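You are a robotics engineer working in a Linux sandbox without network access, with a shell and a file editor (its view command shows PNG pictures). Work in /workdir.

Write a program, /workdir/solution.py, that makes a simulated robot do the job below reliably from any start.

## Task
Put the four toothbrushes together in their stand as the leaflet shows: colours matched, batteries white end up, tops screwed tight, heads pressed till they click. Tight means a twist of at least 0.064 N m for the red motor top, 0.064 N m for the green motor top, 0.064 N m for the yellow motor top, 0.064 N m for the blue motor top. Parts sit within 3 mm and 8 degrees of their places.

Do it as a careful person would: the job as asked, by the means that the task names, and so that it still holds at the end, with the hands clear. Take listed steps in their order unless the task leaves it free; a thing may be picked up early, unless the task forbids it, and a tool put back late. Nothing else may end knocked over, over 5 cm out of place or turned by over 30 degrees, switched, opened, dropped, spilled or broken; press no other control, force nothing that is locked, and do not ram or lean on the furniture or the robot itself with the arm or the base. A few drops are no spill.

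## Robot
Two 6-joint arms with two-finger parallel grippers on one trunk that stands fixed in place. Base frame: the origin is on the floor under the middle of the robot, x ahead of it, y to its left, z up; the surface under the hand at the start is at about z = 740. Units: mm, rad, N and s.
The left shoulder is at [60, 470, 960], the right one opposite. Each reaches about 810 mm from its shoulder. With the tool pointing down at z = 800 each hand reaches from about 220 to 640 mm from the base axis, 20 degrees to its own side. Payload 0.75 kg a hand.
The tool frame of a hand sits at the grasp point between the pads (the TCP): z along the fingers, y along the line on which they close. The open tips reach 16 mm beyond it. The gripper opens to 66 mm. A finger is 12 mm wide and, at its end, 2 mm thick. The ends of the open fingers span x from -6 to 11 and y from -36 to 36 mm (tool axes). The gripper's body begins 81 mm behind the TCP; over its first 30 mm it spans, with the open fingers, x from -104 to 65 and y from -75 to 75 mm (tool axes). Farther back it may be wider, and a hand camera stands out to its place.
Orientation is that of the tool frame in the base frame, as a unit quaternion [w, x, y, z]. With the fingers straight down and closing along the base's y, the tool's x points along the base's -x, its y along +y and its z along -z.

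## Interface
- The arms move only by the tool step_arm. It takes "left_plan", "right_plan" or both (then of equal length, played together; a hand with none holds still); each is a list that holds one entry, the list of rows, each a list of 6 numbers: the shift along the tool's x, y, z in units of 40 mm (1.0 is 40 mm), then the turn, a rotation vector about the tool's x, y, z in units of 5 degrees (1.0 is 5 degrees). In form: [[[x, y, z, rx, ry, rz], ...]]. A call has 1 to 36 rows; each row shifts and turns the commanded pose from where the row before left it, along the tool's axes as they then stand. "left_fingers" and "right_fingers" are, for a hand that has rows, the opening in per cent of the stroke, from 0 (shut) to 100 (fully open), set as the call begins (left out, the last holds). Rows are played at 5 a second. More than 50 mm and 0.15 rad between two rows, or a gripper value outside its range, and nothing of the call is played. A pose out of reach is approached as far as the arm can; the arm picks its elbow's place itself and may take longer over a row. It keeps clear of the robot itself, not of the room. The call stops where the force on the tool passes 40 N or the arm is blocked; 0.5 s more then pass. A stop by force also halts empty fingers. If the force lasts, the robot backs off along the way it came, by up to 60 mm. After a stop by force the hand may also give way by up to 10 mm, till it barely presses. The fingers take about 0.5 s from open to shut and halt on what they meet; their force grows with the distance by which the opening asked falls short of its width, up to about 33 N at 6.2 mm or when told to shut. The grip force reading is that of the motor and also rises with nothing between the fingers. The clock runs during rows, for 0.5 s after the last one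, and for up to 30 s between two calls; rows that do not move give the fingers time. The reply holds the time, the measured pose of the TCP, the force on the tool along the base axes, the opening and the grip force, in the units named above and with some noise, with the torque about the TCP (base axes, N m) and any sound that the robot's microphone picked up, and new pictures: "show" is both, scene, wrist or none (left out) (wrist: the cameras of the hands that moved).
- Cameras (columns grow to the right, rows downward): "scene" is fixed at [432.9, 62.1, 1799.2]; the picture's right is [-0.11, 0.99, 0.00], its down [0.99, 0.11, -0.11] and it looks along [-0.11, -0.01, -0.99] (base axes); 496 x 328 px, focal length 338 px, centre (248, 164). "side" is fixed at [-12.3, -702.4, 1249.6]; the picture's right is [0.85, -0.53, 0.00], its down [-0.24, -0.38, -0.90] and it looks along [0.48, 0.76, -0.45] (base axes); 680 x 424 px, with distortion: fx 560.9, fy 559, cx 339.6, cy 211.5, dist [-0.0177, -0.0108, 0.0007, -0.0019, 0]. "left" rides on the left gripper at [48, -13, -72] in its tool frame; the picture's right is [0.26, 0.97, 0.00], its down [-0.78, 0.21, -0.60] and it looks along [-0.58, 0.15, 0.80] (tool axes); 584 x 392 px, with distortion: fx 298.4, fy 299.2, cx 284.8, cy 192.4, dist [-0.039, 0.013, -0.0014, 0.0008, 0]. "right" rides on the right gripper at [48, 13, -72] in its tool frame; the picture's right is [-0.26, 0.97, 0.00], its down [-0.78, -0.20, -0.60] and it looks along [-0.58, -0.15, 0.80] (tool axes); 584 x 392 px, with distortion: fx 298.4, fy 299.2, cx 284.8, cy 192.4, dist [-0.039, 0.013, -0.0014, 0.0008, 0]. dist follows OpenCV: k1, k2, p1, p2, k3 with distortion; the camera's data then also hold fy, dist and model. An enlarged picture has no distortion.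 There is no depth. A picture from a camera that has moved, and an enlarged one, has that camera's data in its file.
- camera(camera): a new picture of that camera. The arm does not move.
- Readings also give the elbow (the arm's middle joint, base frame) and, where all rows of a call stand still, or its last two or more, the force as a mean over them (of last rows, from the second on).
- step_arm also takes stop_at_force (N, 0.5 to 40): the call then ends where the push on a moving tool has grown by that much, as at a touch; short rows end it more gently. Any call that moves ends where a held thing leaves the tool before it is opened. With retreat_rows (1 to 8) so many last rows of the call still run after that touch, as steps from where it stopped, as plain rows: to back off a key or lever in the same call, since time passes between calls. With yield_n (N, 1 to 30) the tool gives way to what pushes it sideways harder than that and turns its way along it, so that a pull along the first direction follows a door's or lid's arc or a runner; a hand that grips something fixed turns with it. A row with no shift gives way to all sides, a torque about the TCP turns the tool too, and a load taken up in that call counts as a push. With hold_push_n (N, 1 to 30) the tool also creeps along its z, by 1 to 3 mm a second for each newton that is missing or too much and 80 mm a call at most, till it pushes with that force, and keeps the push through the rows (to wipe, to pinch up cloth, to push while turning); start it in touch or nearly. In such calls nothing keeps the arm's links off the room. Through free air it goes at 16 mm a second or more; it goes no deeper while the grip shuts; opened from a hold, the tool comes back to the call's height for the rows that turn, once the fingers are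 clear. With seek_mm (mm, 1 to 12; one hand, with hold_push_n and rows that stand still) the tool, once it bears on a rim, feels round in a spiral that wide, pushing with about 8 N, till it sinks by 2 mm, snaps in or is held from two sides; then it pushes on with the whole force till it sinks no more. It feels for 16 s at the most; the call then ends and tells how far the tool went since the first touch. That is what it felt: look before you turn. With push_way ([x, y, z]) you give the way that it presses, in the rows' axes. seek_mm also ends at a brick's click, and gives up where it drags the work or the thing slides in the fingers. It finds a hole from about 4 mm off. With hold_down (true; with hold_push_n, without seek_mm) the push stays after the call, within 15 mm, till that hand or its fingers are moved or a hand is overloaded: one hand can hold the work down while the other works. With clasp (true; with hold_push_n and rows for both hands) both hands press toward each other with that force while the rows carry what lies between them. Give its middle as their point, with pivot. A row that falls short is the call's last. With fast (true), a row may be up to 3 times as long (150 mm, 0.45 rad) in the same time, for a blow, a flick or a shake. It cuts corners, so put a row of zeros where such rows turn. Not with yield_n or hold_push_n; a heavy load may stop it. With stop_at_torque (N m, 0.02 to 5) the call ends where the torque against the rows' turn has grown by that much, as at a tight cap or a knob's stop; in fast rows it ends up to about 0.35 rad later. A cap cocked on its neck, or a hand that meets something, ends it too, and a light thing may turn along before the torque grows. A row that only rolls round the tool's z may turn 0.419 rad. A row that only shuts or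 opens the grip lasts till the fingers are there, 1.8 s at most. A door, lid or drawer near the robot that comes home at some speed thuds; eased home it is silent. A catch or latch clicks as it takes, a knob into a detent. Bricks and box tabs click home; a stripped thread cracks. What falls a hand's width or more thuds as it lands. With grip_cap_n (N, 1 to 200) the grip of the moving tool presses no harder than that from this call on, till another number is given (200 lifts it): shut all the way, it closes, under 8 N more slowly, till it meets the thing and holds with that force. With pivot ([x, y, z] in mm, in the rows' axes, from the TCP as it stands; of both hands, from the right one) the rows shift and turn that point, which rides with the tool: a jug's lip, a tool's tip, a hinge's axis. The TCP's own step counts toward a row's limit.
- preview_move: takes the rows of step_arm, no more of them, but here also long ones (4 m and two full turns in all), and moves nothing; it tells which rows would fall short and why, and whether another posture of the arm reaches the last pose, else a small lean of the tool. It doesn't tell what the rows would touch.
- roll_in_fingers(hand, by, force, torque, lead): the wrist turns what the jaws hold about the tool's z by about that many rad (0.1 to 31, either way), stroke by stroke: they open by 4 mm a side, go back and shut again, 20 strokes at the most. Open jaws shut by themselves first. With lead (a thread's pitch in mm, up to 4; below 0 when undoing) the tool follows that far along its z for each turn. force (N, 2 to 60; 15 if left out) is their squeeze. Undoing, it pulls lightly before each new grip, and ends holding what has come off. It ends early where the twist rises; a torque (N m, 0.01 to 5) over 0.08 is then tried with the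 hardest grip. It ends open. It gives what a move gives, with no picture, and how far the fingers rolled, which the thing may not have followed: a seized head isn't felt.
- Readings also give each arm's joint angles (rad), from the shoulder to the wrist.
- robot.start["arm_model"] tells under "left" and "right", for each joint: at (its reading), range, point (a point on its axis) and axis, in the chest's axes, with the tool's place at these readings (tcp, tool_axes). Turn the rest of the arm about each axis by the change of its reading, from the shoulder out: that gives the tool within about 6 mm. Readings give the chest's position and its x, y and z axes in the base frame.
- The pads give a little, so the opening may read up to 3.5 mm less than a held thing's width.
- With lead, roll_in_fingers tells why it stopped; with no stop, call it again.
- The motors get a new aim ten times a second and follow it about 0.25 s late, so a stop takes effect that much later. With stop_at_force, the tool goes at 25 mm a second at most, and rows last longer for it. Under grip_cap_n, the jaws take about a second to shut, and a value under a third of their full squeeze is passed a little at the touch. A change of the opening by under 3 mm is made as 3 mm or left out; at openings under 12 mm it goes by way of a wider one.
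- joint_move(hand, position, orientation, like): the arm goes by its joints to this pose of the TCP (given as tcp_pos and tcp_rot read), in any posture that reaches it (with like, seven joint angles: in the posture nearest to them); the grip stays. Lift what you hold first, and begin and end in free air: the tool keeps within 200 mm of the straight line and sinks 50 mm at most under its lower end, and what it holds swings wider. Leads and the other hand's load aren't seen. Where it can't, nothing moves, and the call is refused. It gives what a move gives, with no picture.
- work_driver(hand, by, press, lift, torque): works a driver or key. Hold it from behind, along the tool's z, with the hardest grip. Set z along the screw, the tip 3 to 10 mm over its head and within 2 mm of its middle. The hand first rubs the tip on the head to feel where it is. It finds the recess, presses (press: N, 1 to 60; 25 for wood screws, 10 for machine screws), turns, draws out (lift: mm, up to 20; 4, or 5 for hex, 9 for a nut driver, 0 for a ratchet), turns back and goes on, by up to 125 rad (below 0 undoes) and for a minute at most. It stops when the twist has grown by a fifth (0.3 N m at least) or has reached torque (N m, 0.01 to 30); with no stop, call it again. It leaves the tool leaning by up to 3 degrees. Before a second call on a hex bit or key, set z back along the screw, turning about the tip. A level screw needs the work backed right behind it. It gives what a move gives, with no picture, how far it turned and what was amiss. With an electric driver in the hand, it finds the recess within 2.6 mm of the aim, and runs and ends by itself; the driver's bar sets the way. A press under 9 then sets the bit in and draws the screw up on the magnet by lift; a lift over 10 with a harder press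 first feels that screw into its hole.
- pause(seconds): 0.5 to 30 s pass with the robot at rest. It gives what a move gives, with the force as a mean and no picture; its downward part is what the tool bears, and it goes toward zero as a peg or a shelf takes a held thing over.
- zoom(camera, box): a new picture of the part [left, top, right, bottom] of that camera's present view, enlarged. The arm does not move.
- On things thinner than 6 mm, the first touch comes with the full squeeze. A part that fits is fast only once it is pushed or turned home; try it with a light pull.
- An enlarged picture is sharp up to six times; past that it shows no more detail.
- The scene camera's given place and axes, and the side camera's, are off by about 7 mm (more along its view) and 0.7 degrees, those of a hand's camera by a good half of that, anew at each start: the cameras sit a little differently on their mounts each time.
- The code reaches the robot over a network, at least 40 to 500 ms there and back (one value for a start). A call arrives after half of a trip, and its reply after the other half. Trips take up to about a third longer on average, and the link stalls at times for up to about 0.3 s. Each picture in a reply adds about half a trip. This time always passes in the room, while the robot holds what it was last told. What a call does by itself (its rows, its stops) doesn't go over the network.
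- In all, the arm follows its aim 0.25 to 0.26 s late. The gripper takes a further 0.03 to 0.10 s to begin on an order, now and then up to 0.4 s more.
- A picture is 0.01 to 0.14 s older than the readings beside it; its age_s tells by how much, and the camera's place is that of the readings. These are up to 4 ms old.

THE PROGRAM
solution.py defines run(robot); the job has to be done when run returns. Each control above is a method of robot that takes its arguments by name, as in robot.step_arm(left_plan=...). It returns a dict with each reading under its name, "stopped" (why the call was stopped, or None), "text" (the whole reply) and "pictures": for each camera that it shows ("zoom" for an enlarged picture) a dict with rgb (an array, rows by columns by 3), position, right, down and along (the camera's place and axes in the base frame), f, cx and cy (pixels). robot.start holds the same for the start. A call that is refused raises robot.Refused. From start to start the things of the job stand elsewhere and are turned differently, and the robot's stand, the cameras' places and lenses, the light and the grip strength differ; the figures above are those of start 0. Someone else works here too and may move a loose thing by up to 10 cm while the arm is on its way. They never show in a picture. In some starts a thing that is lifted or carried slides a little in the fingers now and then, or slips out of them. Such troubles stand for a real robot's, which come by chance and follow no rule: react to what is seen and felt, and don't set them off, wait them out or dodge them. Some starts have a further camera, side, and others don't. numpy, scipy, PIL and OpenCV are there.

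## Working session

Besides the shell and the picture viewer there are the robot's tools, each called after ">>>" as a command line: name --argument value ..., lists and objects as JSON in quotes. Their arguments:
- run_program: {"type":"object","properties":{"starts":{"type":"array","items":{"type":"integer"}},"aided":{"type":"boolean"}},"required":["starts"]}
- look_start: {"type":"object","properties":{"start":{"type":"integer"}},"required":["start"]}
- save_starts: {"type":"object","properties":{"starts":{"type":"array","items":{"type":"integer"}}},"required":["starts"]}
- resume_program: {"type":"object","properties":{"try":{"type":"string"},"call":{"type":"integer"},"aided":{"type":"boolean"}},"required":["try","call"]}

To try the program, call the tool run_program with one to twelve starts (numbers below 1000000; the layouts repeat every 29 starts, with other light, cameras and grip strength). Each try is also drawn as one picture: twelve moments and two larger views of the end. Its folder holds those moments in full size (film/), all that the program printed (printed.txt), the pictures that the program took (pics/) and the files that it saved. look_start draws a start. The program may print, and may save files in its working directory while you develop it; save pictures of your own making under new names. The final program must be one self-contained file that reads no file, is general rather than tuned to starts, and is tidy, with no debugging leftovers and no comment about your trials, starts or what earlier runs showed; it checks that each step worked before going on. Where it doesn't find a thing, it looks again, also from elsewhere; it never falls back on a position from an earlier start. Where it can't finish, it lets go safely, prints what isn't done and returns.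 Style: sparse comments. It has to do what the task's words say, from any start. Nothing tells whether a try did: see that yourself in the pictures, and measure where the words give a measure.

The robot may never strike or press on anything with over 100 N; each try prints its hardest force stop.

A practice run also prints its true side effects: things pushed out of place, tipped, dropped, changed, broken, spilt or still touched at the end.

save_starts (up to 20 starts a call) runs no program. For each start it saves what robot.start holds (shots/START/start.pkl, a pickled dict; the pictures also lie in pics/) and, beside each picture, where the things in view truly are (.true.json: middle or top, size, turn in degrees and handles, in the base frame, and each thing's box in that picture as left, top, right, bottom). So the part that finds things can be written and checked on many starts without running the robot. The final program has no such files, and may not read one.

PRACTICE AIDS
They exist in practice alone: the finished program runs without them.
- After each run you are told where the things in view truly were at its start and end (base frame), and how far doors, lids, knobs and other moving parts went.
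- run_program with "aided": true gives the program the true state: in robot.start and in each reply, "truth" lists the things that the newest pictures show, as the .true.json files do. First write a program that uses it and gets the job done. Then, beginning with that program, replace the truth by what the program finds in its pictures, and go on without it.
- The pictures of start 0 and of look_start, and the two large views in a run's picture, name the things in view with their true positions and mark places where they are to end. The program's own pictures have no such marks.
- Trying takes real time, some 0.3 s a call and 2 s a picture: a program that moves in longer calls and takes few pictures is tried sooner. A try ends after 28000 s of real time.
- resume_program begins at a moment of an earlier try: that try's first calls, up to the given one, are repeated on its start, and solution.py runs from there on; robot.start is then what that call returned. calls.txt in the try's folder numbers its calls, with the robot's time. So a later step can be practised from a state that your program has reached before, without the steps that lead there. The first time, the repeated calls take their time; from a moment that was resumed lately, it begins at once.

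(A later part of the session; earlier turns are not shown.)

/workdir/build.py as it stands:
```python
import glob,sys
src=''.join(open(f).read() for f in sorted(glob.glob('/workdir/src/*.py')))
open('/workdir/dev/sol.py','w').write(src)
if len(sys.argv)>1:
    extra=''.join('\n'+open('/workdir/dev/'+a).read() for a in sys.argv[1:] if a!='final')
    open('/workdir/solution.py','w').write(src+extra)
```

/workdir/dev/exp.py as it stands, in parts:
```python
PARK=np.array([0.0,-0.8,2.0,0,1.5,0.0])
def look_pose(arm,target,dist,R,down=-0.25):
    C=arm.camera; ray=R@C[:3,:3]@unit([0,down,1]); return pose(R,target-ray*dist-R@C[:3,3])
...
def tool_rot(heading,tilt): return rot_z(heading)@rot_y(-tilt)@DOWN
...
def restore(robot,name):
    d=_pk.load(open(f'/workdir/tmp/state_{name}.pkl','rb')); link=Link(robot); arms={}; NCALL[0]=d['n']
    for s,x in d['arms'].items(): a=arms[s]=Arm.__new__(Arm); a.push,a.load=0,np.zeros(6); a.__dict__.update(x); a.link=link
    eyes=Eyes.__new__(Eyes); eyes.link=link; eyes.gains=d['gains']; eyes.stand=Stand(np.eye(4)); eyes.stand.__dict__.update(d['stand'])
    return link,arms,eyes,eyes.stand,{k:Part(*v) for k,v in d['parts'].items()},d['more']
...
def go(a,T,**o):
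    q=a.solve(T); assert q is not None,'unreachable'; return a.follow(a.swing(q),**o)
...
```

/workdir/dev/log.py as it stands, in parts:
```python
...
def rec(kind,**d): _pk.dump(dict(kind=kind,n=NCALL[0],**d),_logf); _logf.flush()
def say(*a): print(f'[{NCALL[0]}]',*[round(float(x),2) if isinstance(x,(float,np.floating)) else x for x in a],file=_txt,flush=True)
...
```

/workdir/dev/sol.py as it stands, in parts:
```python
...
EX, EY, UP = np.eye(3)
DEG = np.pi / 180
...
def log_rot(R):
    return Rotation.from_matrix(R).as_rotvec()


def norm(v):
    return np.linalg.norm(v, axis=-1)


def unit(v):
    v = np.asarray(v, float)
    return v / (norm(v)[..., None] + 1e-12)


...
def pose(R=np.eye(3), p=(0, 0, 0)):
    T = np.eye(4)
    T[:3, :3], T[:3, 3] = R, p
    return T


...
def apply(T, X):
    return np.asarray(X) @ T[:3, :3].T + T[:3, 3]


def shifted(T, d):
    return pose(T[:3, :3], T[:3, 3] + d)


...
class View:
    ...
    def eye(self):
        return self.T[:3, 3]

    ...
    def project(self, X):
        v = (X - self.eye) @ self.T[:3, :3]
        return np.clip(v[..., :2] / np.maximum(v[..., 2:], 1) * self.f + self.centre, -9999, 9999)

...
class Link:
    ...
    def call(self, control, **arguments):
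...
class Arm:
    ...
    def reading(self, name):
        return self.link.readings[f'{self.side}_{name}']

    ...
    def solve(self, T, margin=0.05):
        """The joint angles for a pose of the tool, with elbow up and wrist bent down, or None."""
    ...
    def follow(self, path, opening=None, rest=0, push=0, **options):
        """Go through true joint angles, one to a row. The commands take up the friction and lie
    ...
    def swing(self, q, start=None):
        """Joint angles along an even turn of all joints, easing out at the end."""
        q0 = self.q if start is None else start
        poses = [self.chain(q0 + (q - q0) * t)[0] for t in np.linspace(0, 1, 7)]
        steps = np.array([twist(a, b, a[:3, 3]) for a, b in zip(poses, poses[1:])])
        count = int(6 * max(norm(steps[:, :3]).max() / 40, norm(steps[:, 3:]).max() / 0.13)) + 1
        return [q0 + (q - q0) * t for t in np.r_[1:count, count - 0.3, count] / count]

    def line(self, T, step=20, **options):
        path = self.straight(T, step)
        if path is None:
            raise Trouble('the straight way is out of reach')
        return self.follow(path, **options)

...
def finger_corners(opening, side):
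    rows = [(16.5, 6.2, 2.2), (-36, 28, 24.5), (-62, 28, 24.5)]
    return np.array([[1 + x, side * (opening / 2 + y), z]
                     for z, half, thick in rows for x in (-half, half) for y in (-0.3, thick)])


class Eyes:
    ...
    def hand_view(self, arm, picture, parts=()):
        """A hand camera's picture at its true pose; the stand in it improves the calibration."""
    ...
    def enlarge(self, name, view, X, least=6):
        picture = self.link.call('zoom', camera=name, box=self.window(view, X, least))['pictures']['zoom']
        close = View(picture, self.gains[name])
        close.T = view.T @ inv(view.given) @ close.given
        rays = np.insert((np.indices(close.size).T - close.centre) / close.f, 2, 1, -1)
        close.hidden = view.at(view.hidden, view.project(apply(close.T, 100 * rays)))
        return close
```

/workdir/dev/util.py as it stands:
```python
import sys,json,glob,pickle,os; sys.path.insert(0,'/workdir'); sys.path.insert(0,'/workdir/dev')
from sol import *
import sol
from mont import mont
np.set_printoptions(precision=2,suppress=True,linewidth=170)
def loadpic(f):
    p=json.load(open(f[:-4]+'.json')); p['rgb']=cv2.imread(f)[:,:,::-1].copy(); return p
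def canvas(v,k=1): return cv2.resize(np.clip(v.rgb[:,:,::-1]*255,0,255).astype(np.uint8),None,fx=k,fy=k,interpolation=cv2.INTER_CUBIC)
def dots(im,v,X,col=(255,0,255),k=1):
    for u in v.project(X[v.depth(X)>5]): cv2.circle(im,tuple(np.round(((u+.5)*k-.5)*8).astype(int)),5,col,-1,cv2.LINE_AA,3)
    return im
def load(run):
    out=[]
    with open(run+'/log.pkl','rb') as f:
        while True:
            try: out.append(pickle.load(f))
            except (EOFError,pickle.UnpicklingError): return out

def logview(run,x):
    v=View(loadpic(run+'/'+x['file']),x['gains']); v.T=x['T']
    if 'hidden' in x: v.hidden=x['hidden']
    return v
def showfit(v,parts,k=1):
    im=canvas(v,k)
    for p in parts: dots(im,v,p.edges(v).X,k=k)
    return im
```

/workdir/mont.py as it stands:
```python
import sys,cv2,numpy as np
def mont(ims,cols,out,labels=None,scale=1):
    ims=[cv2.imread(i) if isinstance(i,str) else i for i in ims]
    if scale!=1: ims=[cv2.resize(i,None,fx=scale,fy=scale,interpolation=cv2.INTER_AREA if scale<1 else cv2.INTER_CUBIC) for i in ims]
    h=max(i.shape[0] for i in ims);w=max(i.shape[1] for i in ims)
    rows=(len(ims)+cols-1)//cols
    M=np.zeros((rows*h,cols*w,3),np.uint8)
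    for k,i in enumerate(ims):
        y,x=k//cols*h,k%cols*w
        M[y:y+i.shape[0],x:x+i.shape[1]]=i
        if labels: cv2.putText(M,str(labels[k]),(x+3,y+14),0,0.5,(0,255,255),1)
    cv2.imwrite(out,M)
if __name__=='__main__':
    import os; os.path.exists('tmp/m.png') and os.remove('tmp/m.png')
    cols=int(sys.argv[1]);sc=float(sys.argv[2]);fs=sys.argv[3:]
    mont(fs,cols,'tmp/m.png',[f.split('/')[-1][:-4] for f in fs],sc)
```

View /workdir/start0/pics/000_side.png

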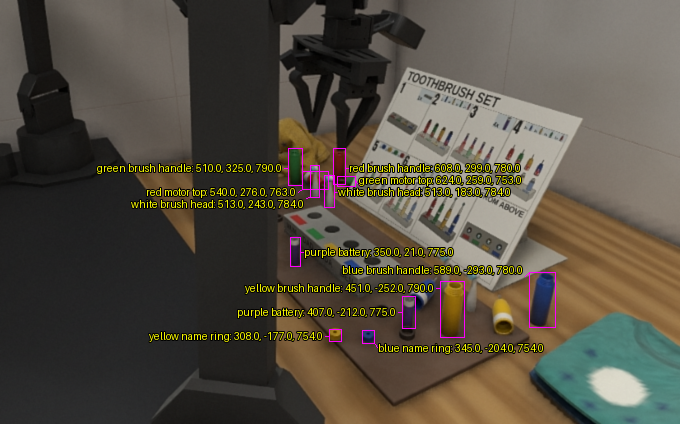

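View /workdir/start0/pics/000_scene.png

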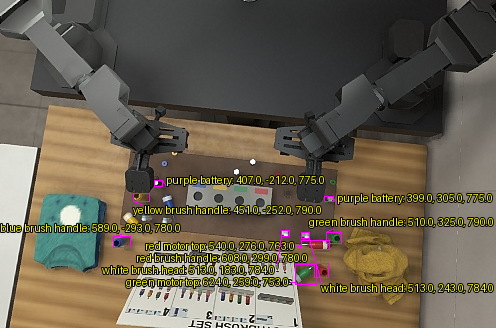

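```bash
cd /workdir && python3 - <<'E'
import pickle
s=pickle.load(open('shots/5/start.pkl','rb'))
print(s['arm_model']['left']['range']); print(s.keys())
import json,glob
for k in range(29):
    s=pickle.load(open(f'shots/{k}/start.pkl','rb')); p=s['pictures']['scene']; print(k,[round(x) for x in p['position']],p['along'],round(p['f']),'side' in s['pictures'], s['chest position'])
E
cat > dev/e7.py <<'E'
def shot(link,eyes,name,v,X,tag,**k):
    z=eyes.enlarge(name,v,X); z.file='pics/'+sorted(_os.listdir('pics'))[-1][:-4].rstrip('.')+'.png'
    rec('shot',file=z.file,T=z.T,gains=z.gains,tag=tag,**k)
def run(robot):
    link,arms,eyes,st,parts,m=restore(robot,'h'); a,b=arms['left'],arms['right']
    a.line(shifted(a.T,UP*(1000-a.T[2,3])),30)
    c=np.array([400,90,1010.])
    T=look_pose(b,c+UP*60,330,tool_rot(60*DEG,50*DEG),0.0); say(T[:3,3],b.solve(T)); 
    if b.solve(T) is not None: go(b,T,rest=2)
    for h,w in((-30,66),(15,30),(60,30),(150,30),(-120,30),(-75,0)):
        go(a,pose(tool_rot(h*DEG,0),c),opening=w,rest=4)
        v=eyes.hand_view(b,link.call('camera',camera='right')['pictures']['right'])
        shot(link,eyes,'right',v,apply(a.T,[[0,0,25],[0,0,-190]]),'hand',tool=a.T,q=a.q,width=a.reading('gripper_width'),fix=a.fix)
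    go(a,pose(tool_rot(-30*DEG,0),c),opening=66); a.follow(a.swing(PARK))
    for tgt,hd,tl in(([640,-150,800],0,25),([640,-150,800],50,25),([640,58,860],30,40)):
        T=look_pose(b,np.array(tgt,float),450,tool_rot(hd*DEG,tl*DEG),-0.1); say(T[:3,3],b.solve(T))
        if b.solve(T) is not None: go(b,T,rest=2); eyes.hand_view(b,link.call('camera',camera='right')['pictures']['right'])
E
python3 build.py log.py exp.py e7.py
```

```text
[[-3.05433, 3.05433], [-1.81514, 1.22173], [0.0, 0.0], [0.03491, 3.10669], [-3.05433, 3.05433], [-1.8326, 2.19911], [-3.05433, 3.05433]]
dict_keys(['stopped', 'text', 'time_s', 'left_tcp_pos', 'left_tcp_rot', 'left_wrist_force', 'left_wrist_torque', 'left_gripper_width', 'left_grip_force', 'left_joint angles', 'left_elbow', 'right_tcp_pos', 'right_tcp_rot', 'right_wrist_force', 'right_wrist_torque', 'right_gripper_width', 'right_grip_force', 'right_joint angles', 'right_elbow', 'chest position', 'chest axes', 'pictures', 'arm_model'])
0 [433, 62, 1799] [-0.108  -0.0117 -0.9941] 338 True [0.1, -0.2, 959.8]
1 [743, 192, 2138] [-0.243  -0.1284 -0.9615] 451 True [-0.0, -0.0, 960.1]
2 [707, 544, 1590] [-0.373  -0.4547 -0.8087] 350 True [0.0, 0.1, 960.1]
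3 [569, 100, 1788] [-0.2772  0.0478 -0.9596] 365 True [-0.1, -0.0, 960.1]
4 [565, 198, 1800] [-0.2053 -0.1366 -0.9691] 346 True [-0.1, 0.1, 960.2]
5 [171, -79, 1762] [ 0.1878  0.1459 -0.9713] 381 True [-0.1, -0.1, 960.0]
6 [219, 300, 1758] [ 0.2062 -0.295  -0.933 ] 421 True [-0.0, 0.1, 959.9]
7 [290, -149, 1775] [ 0.0309  0.2397 -0.9704] 347 True [0.1, -0.0, 960.2]
8 [541, 111, 1786] [-0.037  -0.0658 -0.9971] 357 True [-0.1, 0.1, 960.1]
9 [400, -175, 1773] [ 0.0118  0.2143 -0.9767] 356 True [-0.0, 0.0, 960.0]
10 [390, -710, 1402] [-0.138   0.7607 -0.6343] 388 True [0.0, -0.0, 960.1]
11 [712, 72, 1827] [-0.35    0.0083 -0.9367] 420 True [-0.1, 0.1, 960.1]
12 [556, 135, 1765] [-0.1648 -0.0885 -0.9823] 388 True [-0.0, 0.2, 960.0]
13 [143, -90, 1772] [ 0.2724  0.1862 -0.944 ] 330 True [-0.0, -0.1, 959.9]
14 [676, -36, 1735] [-0.3084  0.1151 -0.9443] 354 True [-0.2, -0.1, 959.9]
15 [259, -218, 1728] [ 0.1857  0.2927 -0.938 ] 320 True [-0.1, 0.0, 959.9]
16 [583, -115, 1826] [-0.0794  0.1759 -0.9812] 306 True [0.0, -0.2, 960.1]
17 [766, -180, 2090] [-0.2788  0.1576 -0.9473] 451 True [-0.2, -0.0, 959.8]
18 [515, -99, 1822] [-0.0508  0.096  -0.9941] 324 True [-0.1, -0.1, 960.1]
19 [561, 60, 1795] [-0.2316  0.0329 -0.9722] 404 True [0.1, 0.0, 960.0]
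20 [114, -315, 1916] [ 0.3175  0.076  -0.9452] 391 True [-0.1, -0.0, 960.1]
21 [98, -159, 2112] [ 0.2646  0.1135 -0.9577] 451 True [0.0, -0.1, 959.9]
22 [228, -132, 1766] [ 0.2419  0.2273 -0.9433] 322 True [-0.2, 0.1, 960.0]
23 [630, -78, 1788] [-0.212   0.0645 -0.9751] 420 True [0.0, -0.1, 960.0]
24 [759, 346, 2090] [-0.2881 -0.2294 -0.9297] 419 True [0.0, -0.1, 960.0]
25 [162, 250, 1768] [ 0.2303 -0.2616 -0.9373] 403 True [0.0, -0.1, 959.8]
26 [24, -287, 2067] [ 0.2784  0.2292 -0.9327] 408 True [-0.1, 0.1, 959.9]
27 [509, -215, 1802] [-0.1459  0.2399 -0.9598] 302 True [-0.0, 0.1, 959.9]
28 [665, -158, 1735] [-0.1773  0.1903 -0.9656] 349 True [-0.0, -0.0, 959.9]
```

>>> resume_program --try "016_start5" --call 283

```text
start 5: the program ran to its end; ended at 528 s after 29 calls; force stops 0; side effects: none; picture: runs/023_start5/film.png
truly, at the start (base frame, mm): red brush handle middle [455.0, 293.0, 790.0], turned -90.0 degrees; purple battery middle [390.0, 351.0, 775.0], turned 71.0 degrees; red name ring middle [329.0, 187.0, 754.0], turned 79.0 degrees; green brush handle middle [584.0, 336.0, 780.0], turned 56.0 degrees; purple battery middle [355.0, 275.0, 775.0], turned -173.0 degrees; green name ring middle [290.0, 342.0, 744.0], turned 89.0 degrees; yellow brush handle middle [568.0, -181.0, 780.0], turned -109.0 degrees; purple battery middle [338.0, -2.0, 775.0], turned -130.0 degrees; yellow name ring middle [413.0, -185.0, 754.0], turned -3.0 degrees; blue brush handle middle [594.0, -229.0, 780.0], turned 161.0 degrees; purple battery middle [421.0, -230.0, 775.0], turned 78.0 degrees; blue name ring middle [398.0, -278.0, 744.0], turned -32.0 degrees; red motor top middle [486.0, 422.0, 753.0], turned 89.0 degrees; white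 brush head middle [513.0, 233.0, 784.0], turned -90.0 degrees; green motor top middle [455.0, 233.0, 790.0], turned -90.0 degrees; white brush head middle [513.0, 293.0, 784.0], turned -90.0 degrees
truly, at the end (base frame, mm): red brush handle middle [455.0, 293.0, 790.0], turned -90.0 degrees; purple battery middle [390.0, 351.0, 775.0], turned 71.0 degrees; red name ring middle [329.0, 187.0, 754.0], turned 79.0 degrees; green brush handle middle [433.0, 88.0, 798.0], turned 65.0 degrees; green name ring middle [290.0, 342.0, 744.0], turned 89.0 degrees; yellow brush handle middle [568.0, -181.0, 780.0], turned -109.0 degrees; purple battery middle [338.0, -2.0, 775.0], turned -130.0 degrees; yellow name ring middle [413.0, -185.0, 754.0], turned -4.0 degrees; blue brush handle middle [594.0, -229.0, 780.0], turned 161.0 degrees; purple battery middle [421.0, -230.0, 775.0], turned 78.0 degrees; blue name ring middle [398.0, -278.0, 744.0], turned -32.0 degrees; red motor top middle [486.0, 422.0, 753.0], turned 89.0 degrees; white brush head middle [514.0, 233.0, 784.0], turned -90.0 degrees; green motor top middle [433.0, 88.0, 868.0], turned -23.0 degrees; white brush head middle [514.0, 293.0, 784.0], turned -90.0 degrees; yellow motor top middle [460.0, -225.0, 763.0], turned 129.0 degrees
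```

```bash
cd /workdir && r=$(ls -d runs/* | tail -1); echo $r; cat $r/log.txt; ls $r/pics | tail -40
```

```text
runs/023_start5
[284] [ 248.12  -97.96 1087.81] [ 1.19 -0.3   2.03 -0.21  0.55  0.28]
[306] [ 349.94 -103.68 1012.93] [ 1.1   0.22  1.51 -0.41  1.23  1.2 ]
[308] [ 418.17 -342.53 1012.86] [ 0.23 -0.17  1.99  0.31  0.99 -0.76]
[310] [326.68 -69.31 990.05] [ 1.18  0.11  1.83 -0.64  0.72  1.04]
334_right.json
334_right.png
335_zoom.json
335_zoom.png
337_right.json
337_right.png
338_zoom.json
338_zoom.png
340_right.json
340_right.png
341_zoom.json
341_zoom.png
345_right.json
345_right.png
346_zoom.json
346_zoom.png
348_right.json
348_right.png
349_zoom.json
349_zoom.png
351_right.json
351_right.png
352_zoom.json
352_zoom.png
356_right.json
356_right.png
358_right.json
358_right.png
361_right.json
361_right.png
```

```bash
cd /workdir && cat > tmp/h1.py <<'E'
import sys; sys.path.insert(0,'/workdir/dev')
from util import *
run='runs/023_start5'; L=load(run); out=[]
def box(x0,x1,y0,y1,z0,z1): return np.array([[x,y,z] for x in(x0,x1) for y in(y0,y1) for z in(z0,z1)],float)
exec(open('tmp/handdef.py').read())
for k,x in enumerate([x for x in L if x['kind']=='shot']):
    v=logview(run,x); im=canvas(v,1.6); im=(255*(im/255.)**0.5).astype(np.uint8)
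    for P,col in zip(pieces(x['width']),[(0,0,255),(0,0,255),(0,255,0),(255,0,0),(0,255,255),(255,0,255),(255,255,0),(0,128,255),(128,0,255),(0,0,0),(9,9,9)]):
        u=(v.project(apply(x['tool'],P))+.5)*1.6-.5
        cv2.polylines(im,[cv2.convexHull(np.round(u*8).astype(np.int32))],True,col,1,cv2.LINE_AA,3)
    im=im[:,160:-160]; cv2.imwrite(f'tmp/h{k}.png',im); out.append(f'tmp/h{k}.png')
import subprocess; subprocess.run(['python3','mont.py','3','1']+out)
E
cat > tmp/handdef.py <<'E'
def pieces(w): return [finger_corners(w,1),finger_corners(w,-1),box(-28,28,-75,75,-111,-81),box(38,65,-30,4,-100,-65),box(-104,-28,-25,25,-135,-81),box(-30,30,-40,40,-200,-111)]
E
python3 tmp/h1.py
```

```text
(no output)
```

View /workdir/tmp/m.png

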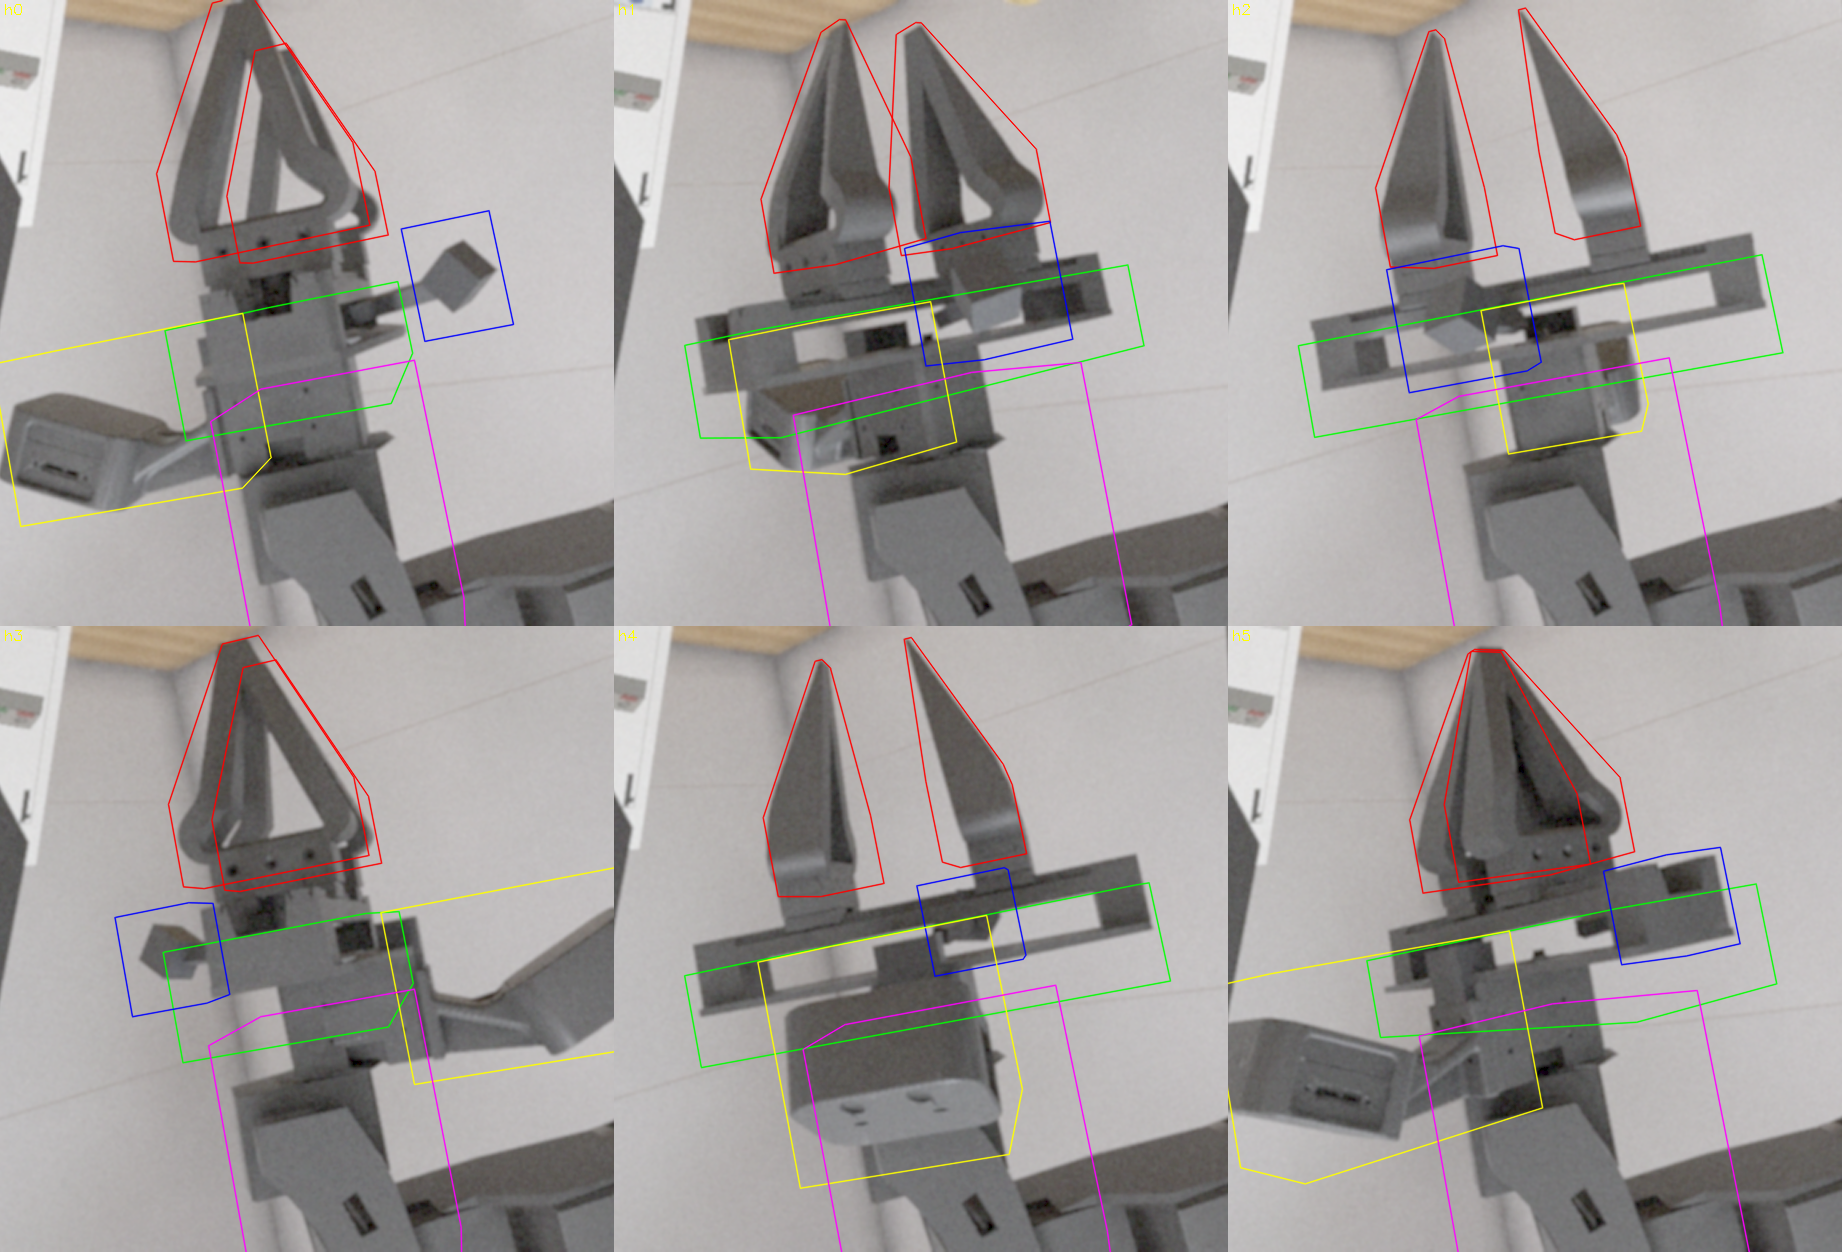

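```bash
cd /workdir && cat > tmp/handdef.py <<'E'
def prism(outline,y0,y1): return np.array([[x,y,z] for x,z in outline for y in(y0,y1)],float)
def finger(w,side): return np.array([[1+x,side*(w/2+y),z] for z,half,thick in [(16.5,6.2,2.2),(-32,22,20),(-48,28,22),(-74,23,22)] for x in(-half,half) for y in(-0.3,thick)])
def pieces(w): return [finger(w,1),finger(w,-1),box(-24,26,-71,71,-97,-73),prism([(22,-84),(52,-70),(63,-82),(52,-93),(22,-93)],-24,-4),prism([(-100,-88),(-24,-110),(-24,-128),(-70,-136),(-110,-118)],-24,24),box(-25,25,-25,25,-200,-97)]
E
python3 tmp/h1.py
```

```text
(no output)
```

View /workdir/tmp/m.png

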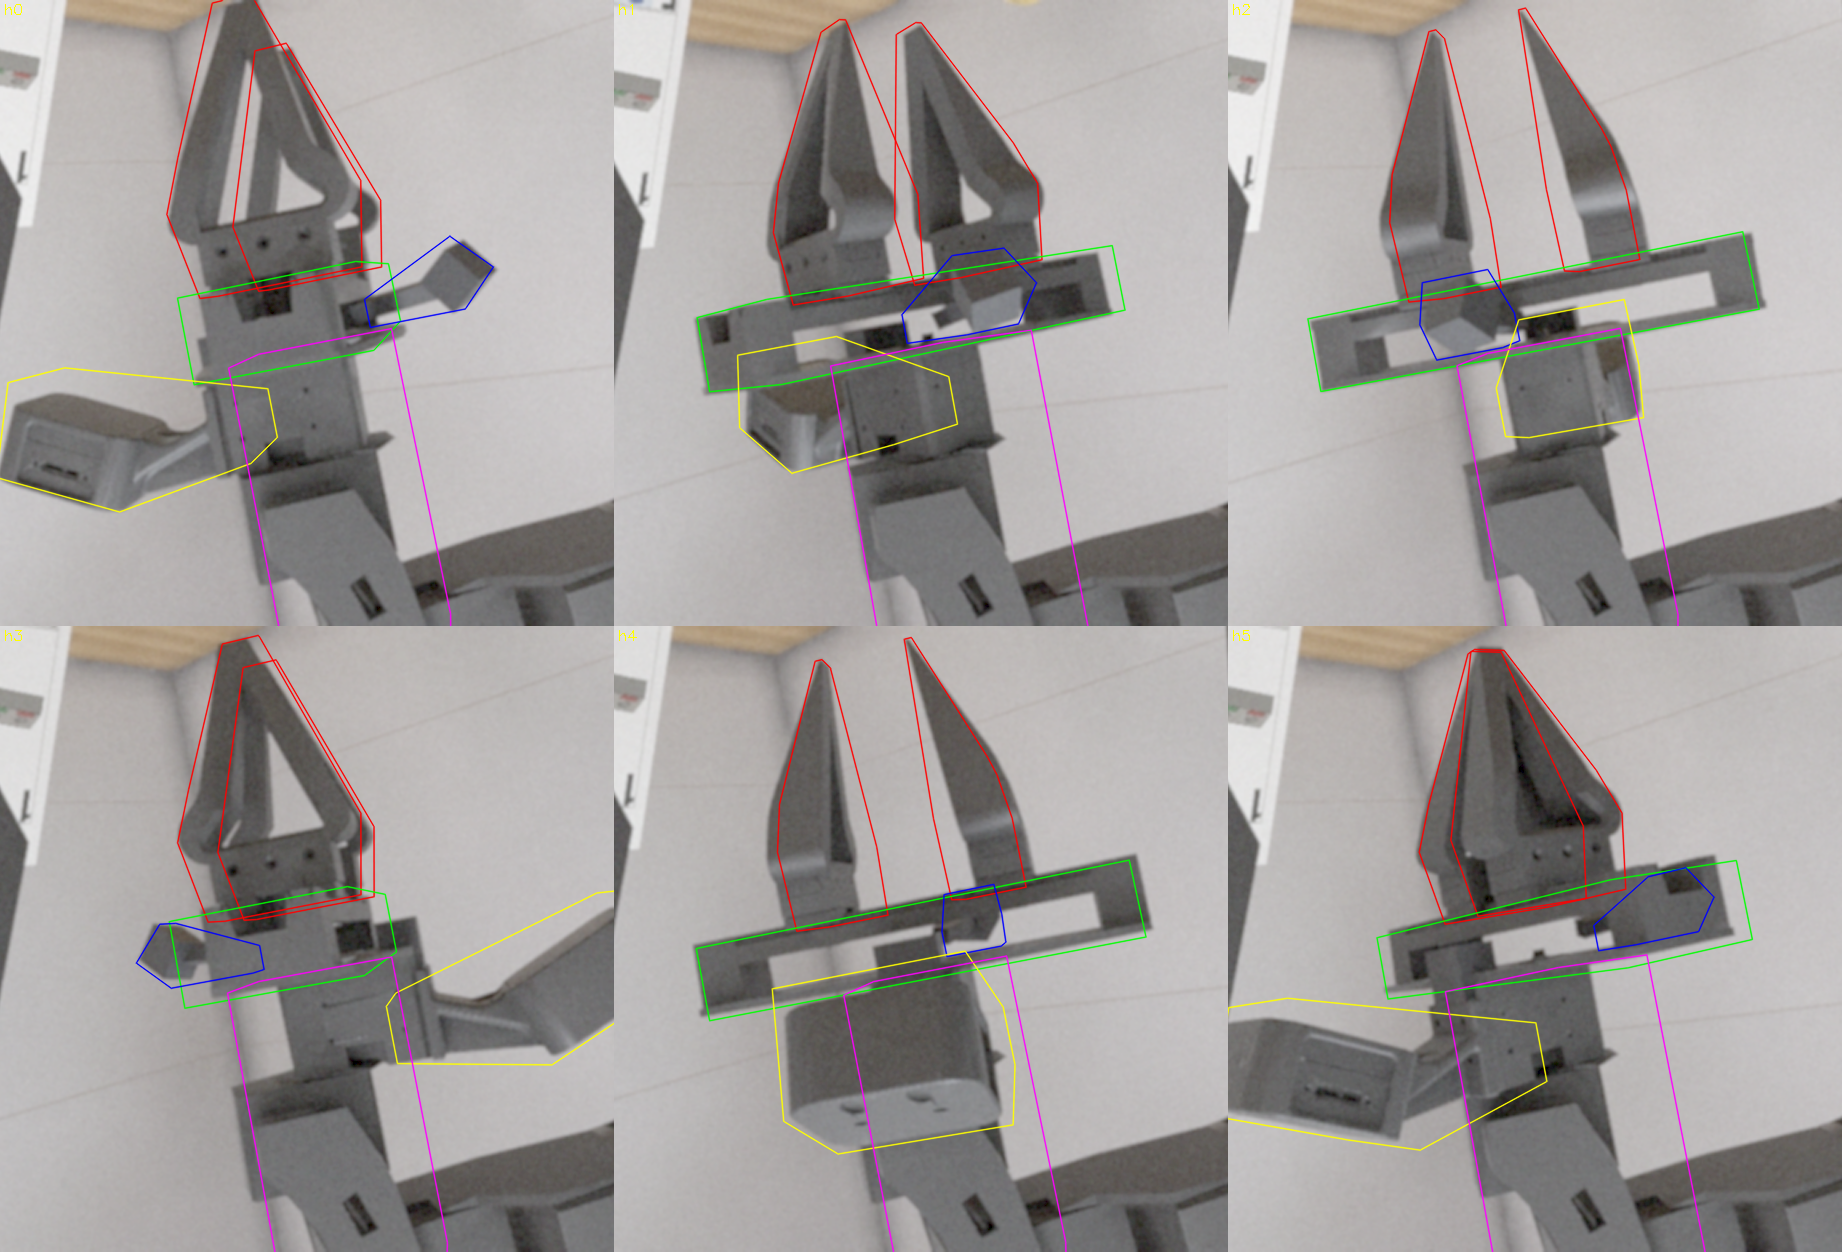

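```bash
cd /workdir && python3 mont.py 2 1.5 runs/023_start5/pics/356_right.png runs/023_start5/pics/358_right.png runs/023_start5/pics/361_right.png shots/5/pics/000_side.png
```

```text
(no output)
```

View /workdir/tmp/m.png

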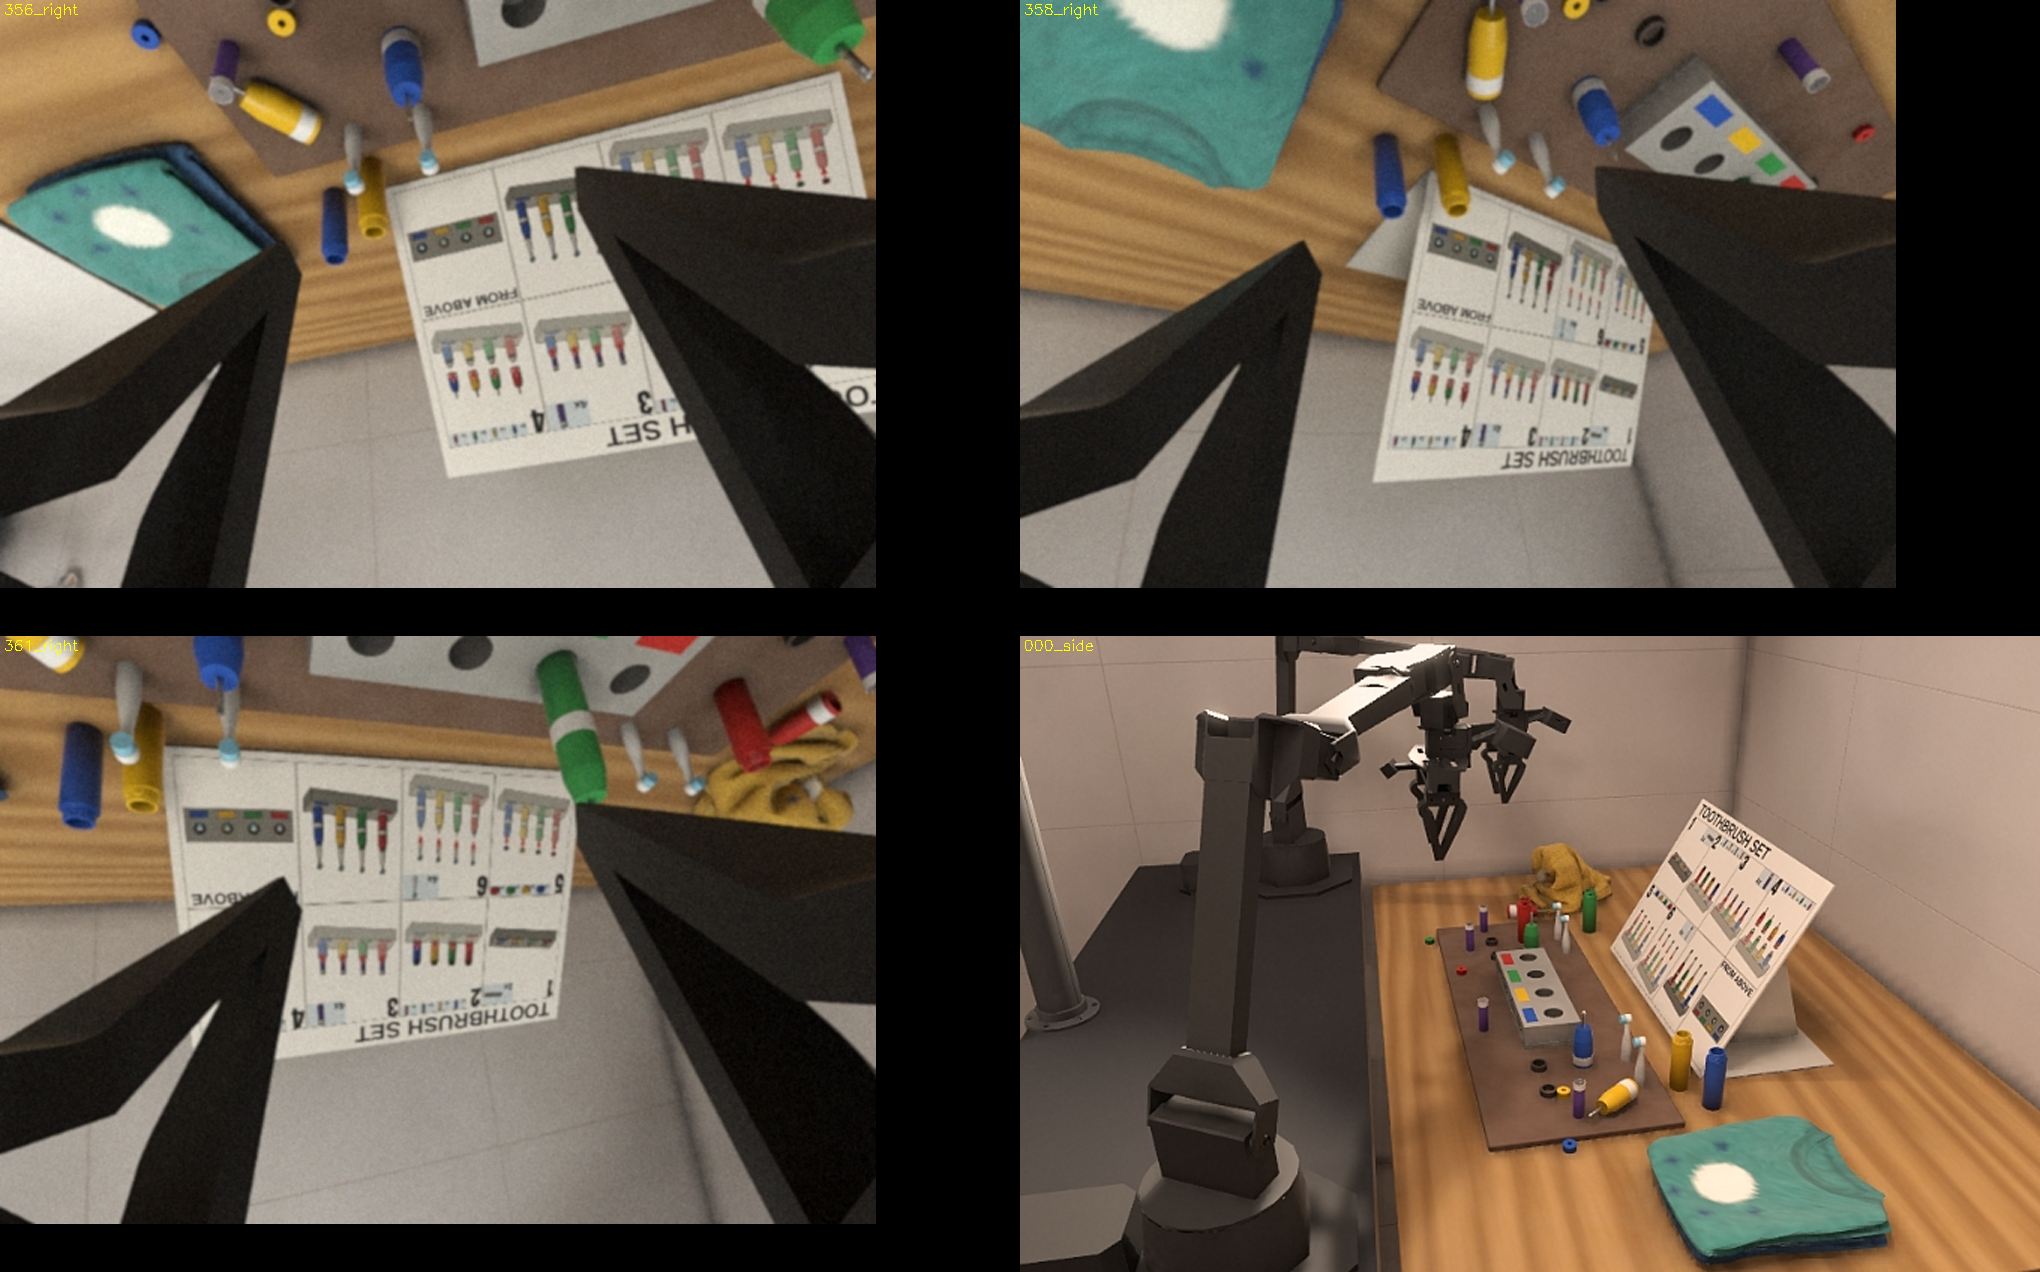

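```bash
cd /workdir && cat > tmp/h2.py <<'E'
import sys; sys.path.insert(0,'/workdir/dev')
from util import *
run='runs/023_start5'; L=[x for x in load(run) if x['kind']=='view'][-3:]
def ray(k,u,v):
    x=L[k]; p=loadpic(run+'/'+x['file']); K=np.array([[p['f'],0,p['cx']],[0,p['fy'],p['cy']],[0,0,1]])
    n=cv2.undistortPoints(np.array([[[u/1.5,v/1.5]]]),K,np.array(p['dist']))[0,0]; return x['T'][:3,3],unit(x['T'][:3,:3]@np.r_[n,1])
def tri(*rs):
    A=sum(np.eye(3)-np.outer(d,d) for o,d in rs); b=sum((np.eye(3)-np.outer(d,d))@o for o,d in rs); X=np.linalg.solve(A,b); return X,[norm(np.cross(X-o,d)).round(1) for o,d in rs]
print([x['located'] for x in L],L[0]['stand'][:3,3],log_rot(L[0]['stand'][:3,:3])/DEG)
print('bot -y',tri(ray(0,388,188),ray(1,412,170),ray(2,166,111)))
print('top -y',tri(ray(0,448,477),ray(1,354,481)))
print('top +y',tri(ray(1,612,465),ray(2,556,381)))
o,d=ray(0,839,72); print('bot +y',o+d*(748-o[2])/d[2])
o,d=ray(1,328,265); print('base far',o+d*(743-o[2])/d[2])
E
python3 tmp/h2.py; python3 mont.py 6 0.66 shots/{0..28}/pics/000_scene.png
```

```text
[True, True, True] [431.14  54.74   0.  ] [0.   0.   0.62]
bot -y (array([ 609.31, -174.23,  744.55]), [np.float64(0.1), np.float64(0.9), np.float64(1.0)])
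top -y (array([ 754.33, -175.42, 1005.99]), [np.float64(0.2), np.float64(0.2)])
top +y (array([ 746.75,  242.02, 1006.13]), [np.float64(0.9), np.float64(0.9)])
bot +y [599.43 239.88 748.  ]
base far [ 799.86 -172.12  743.  ]
```

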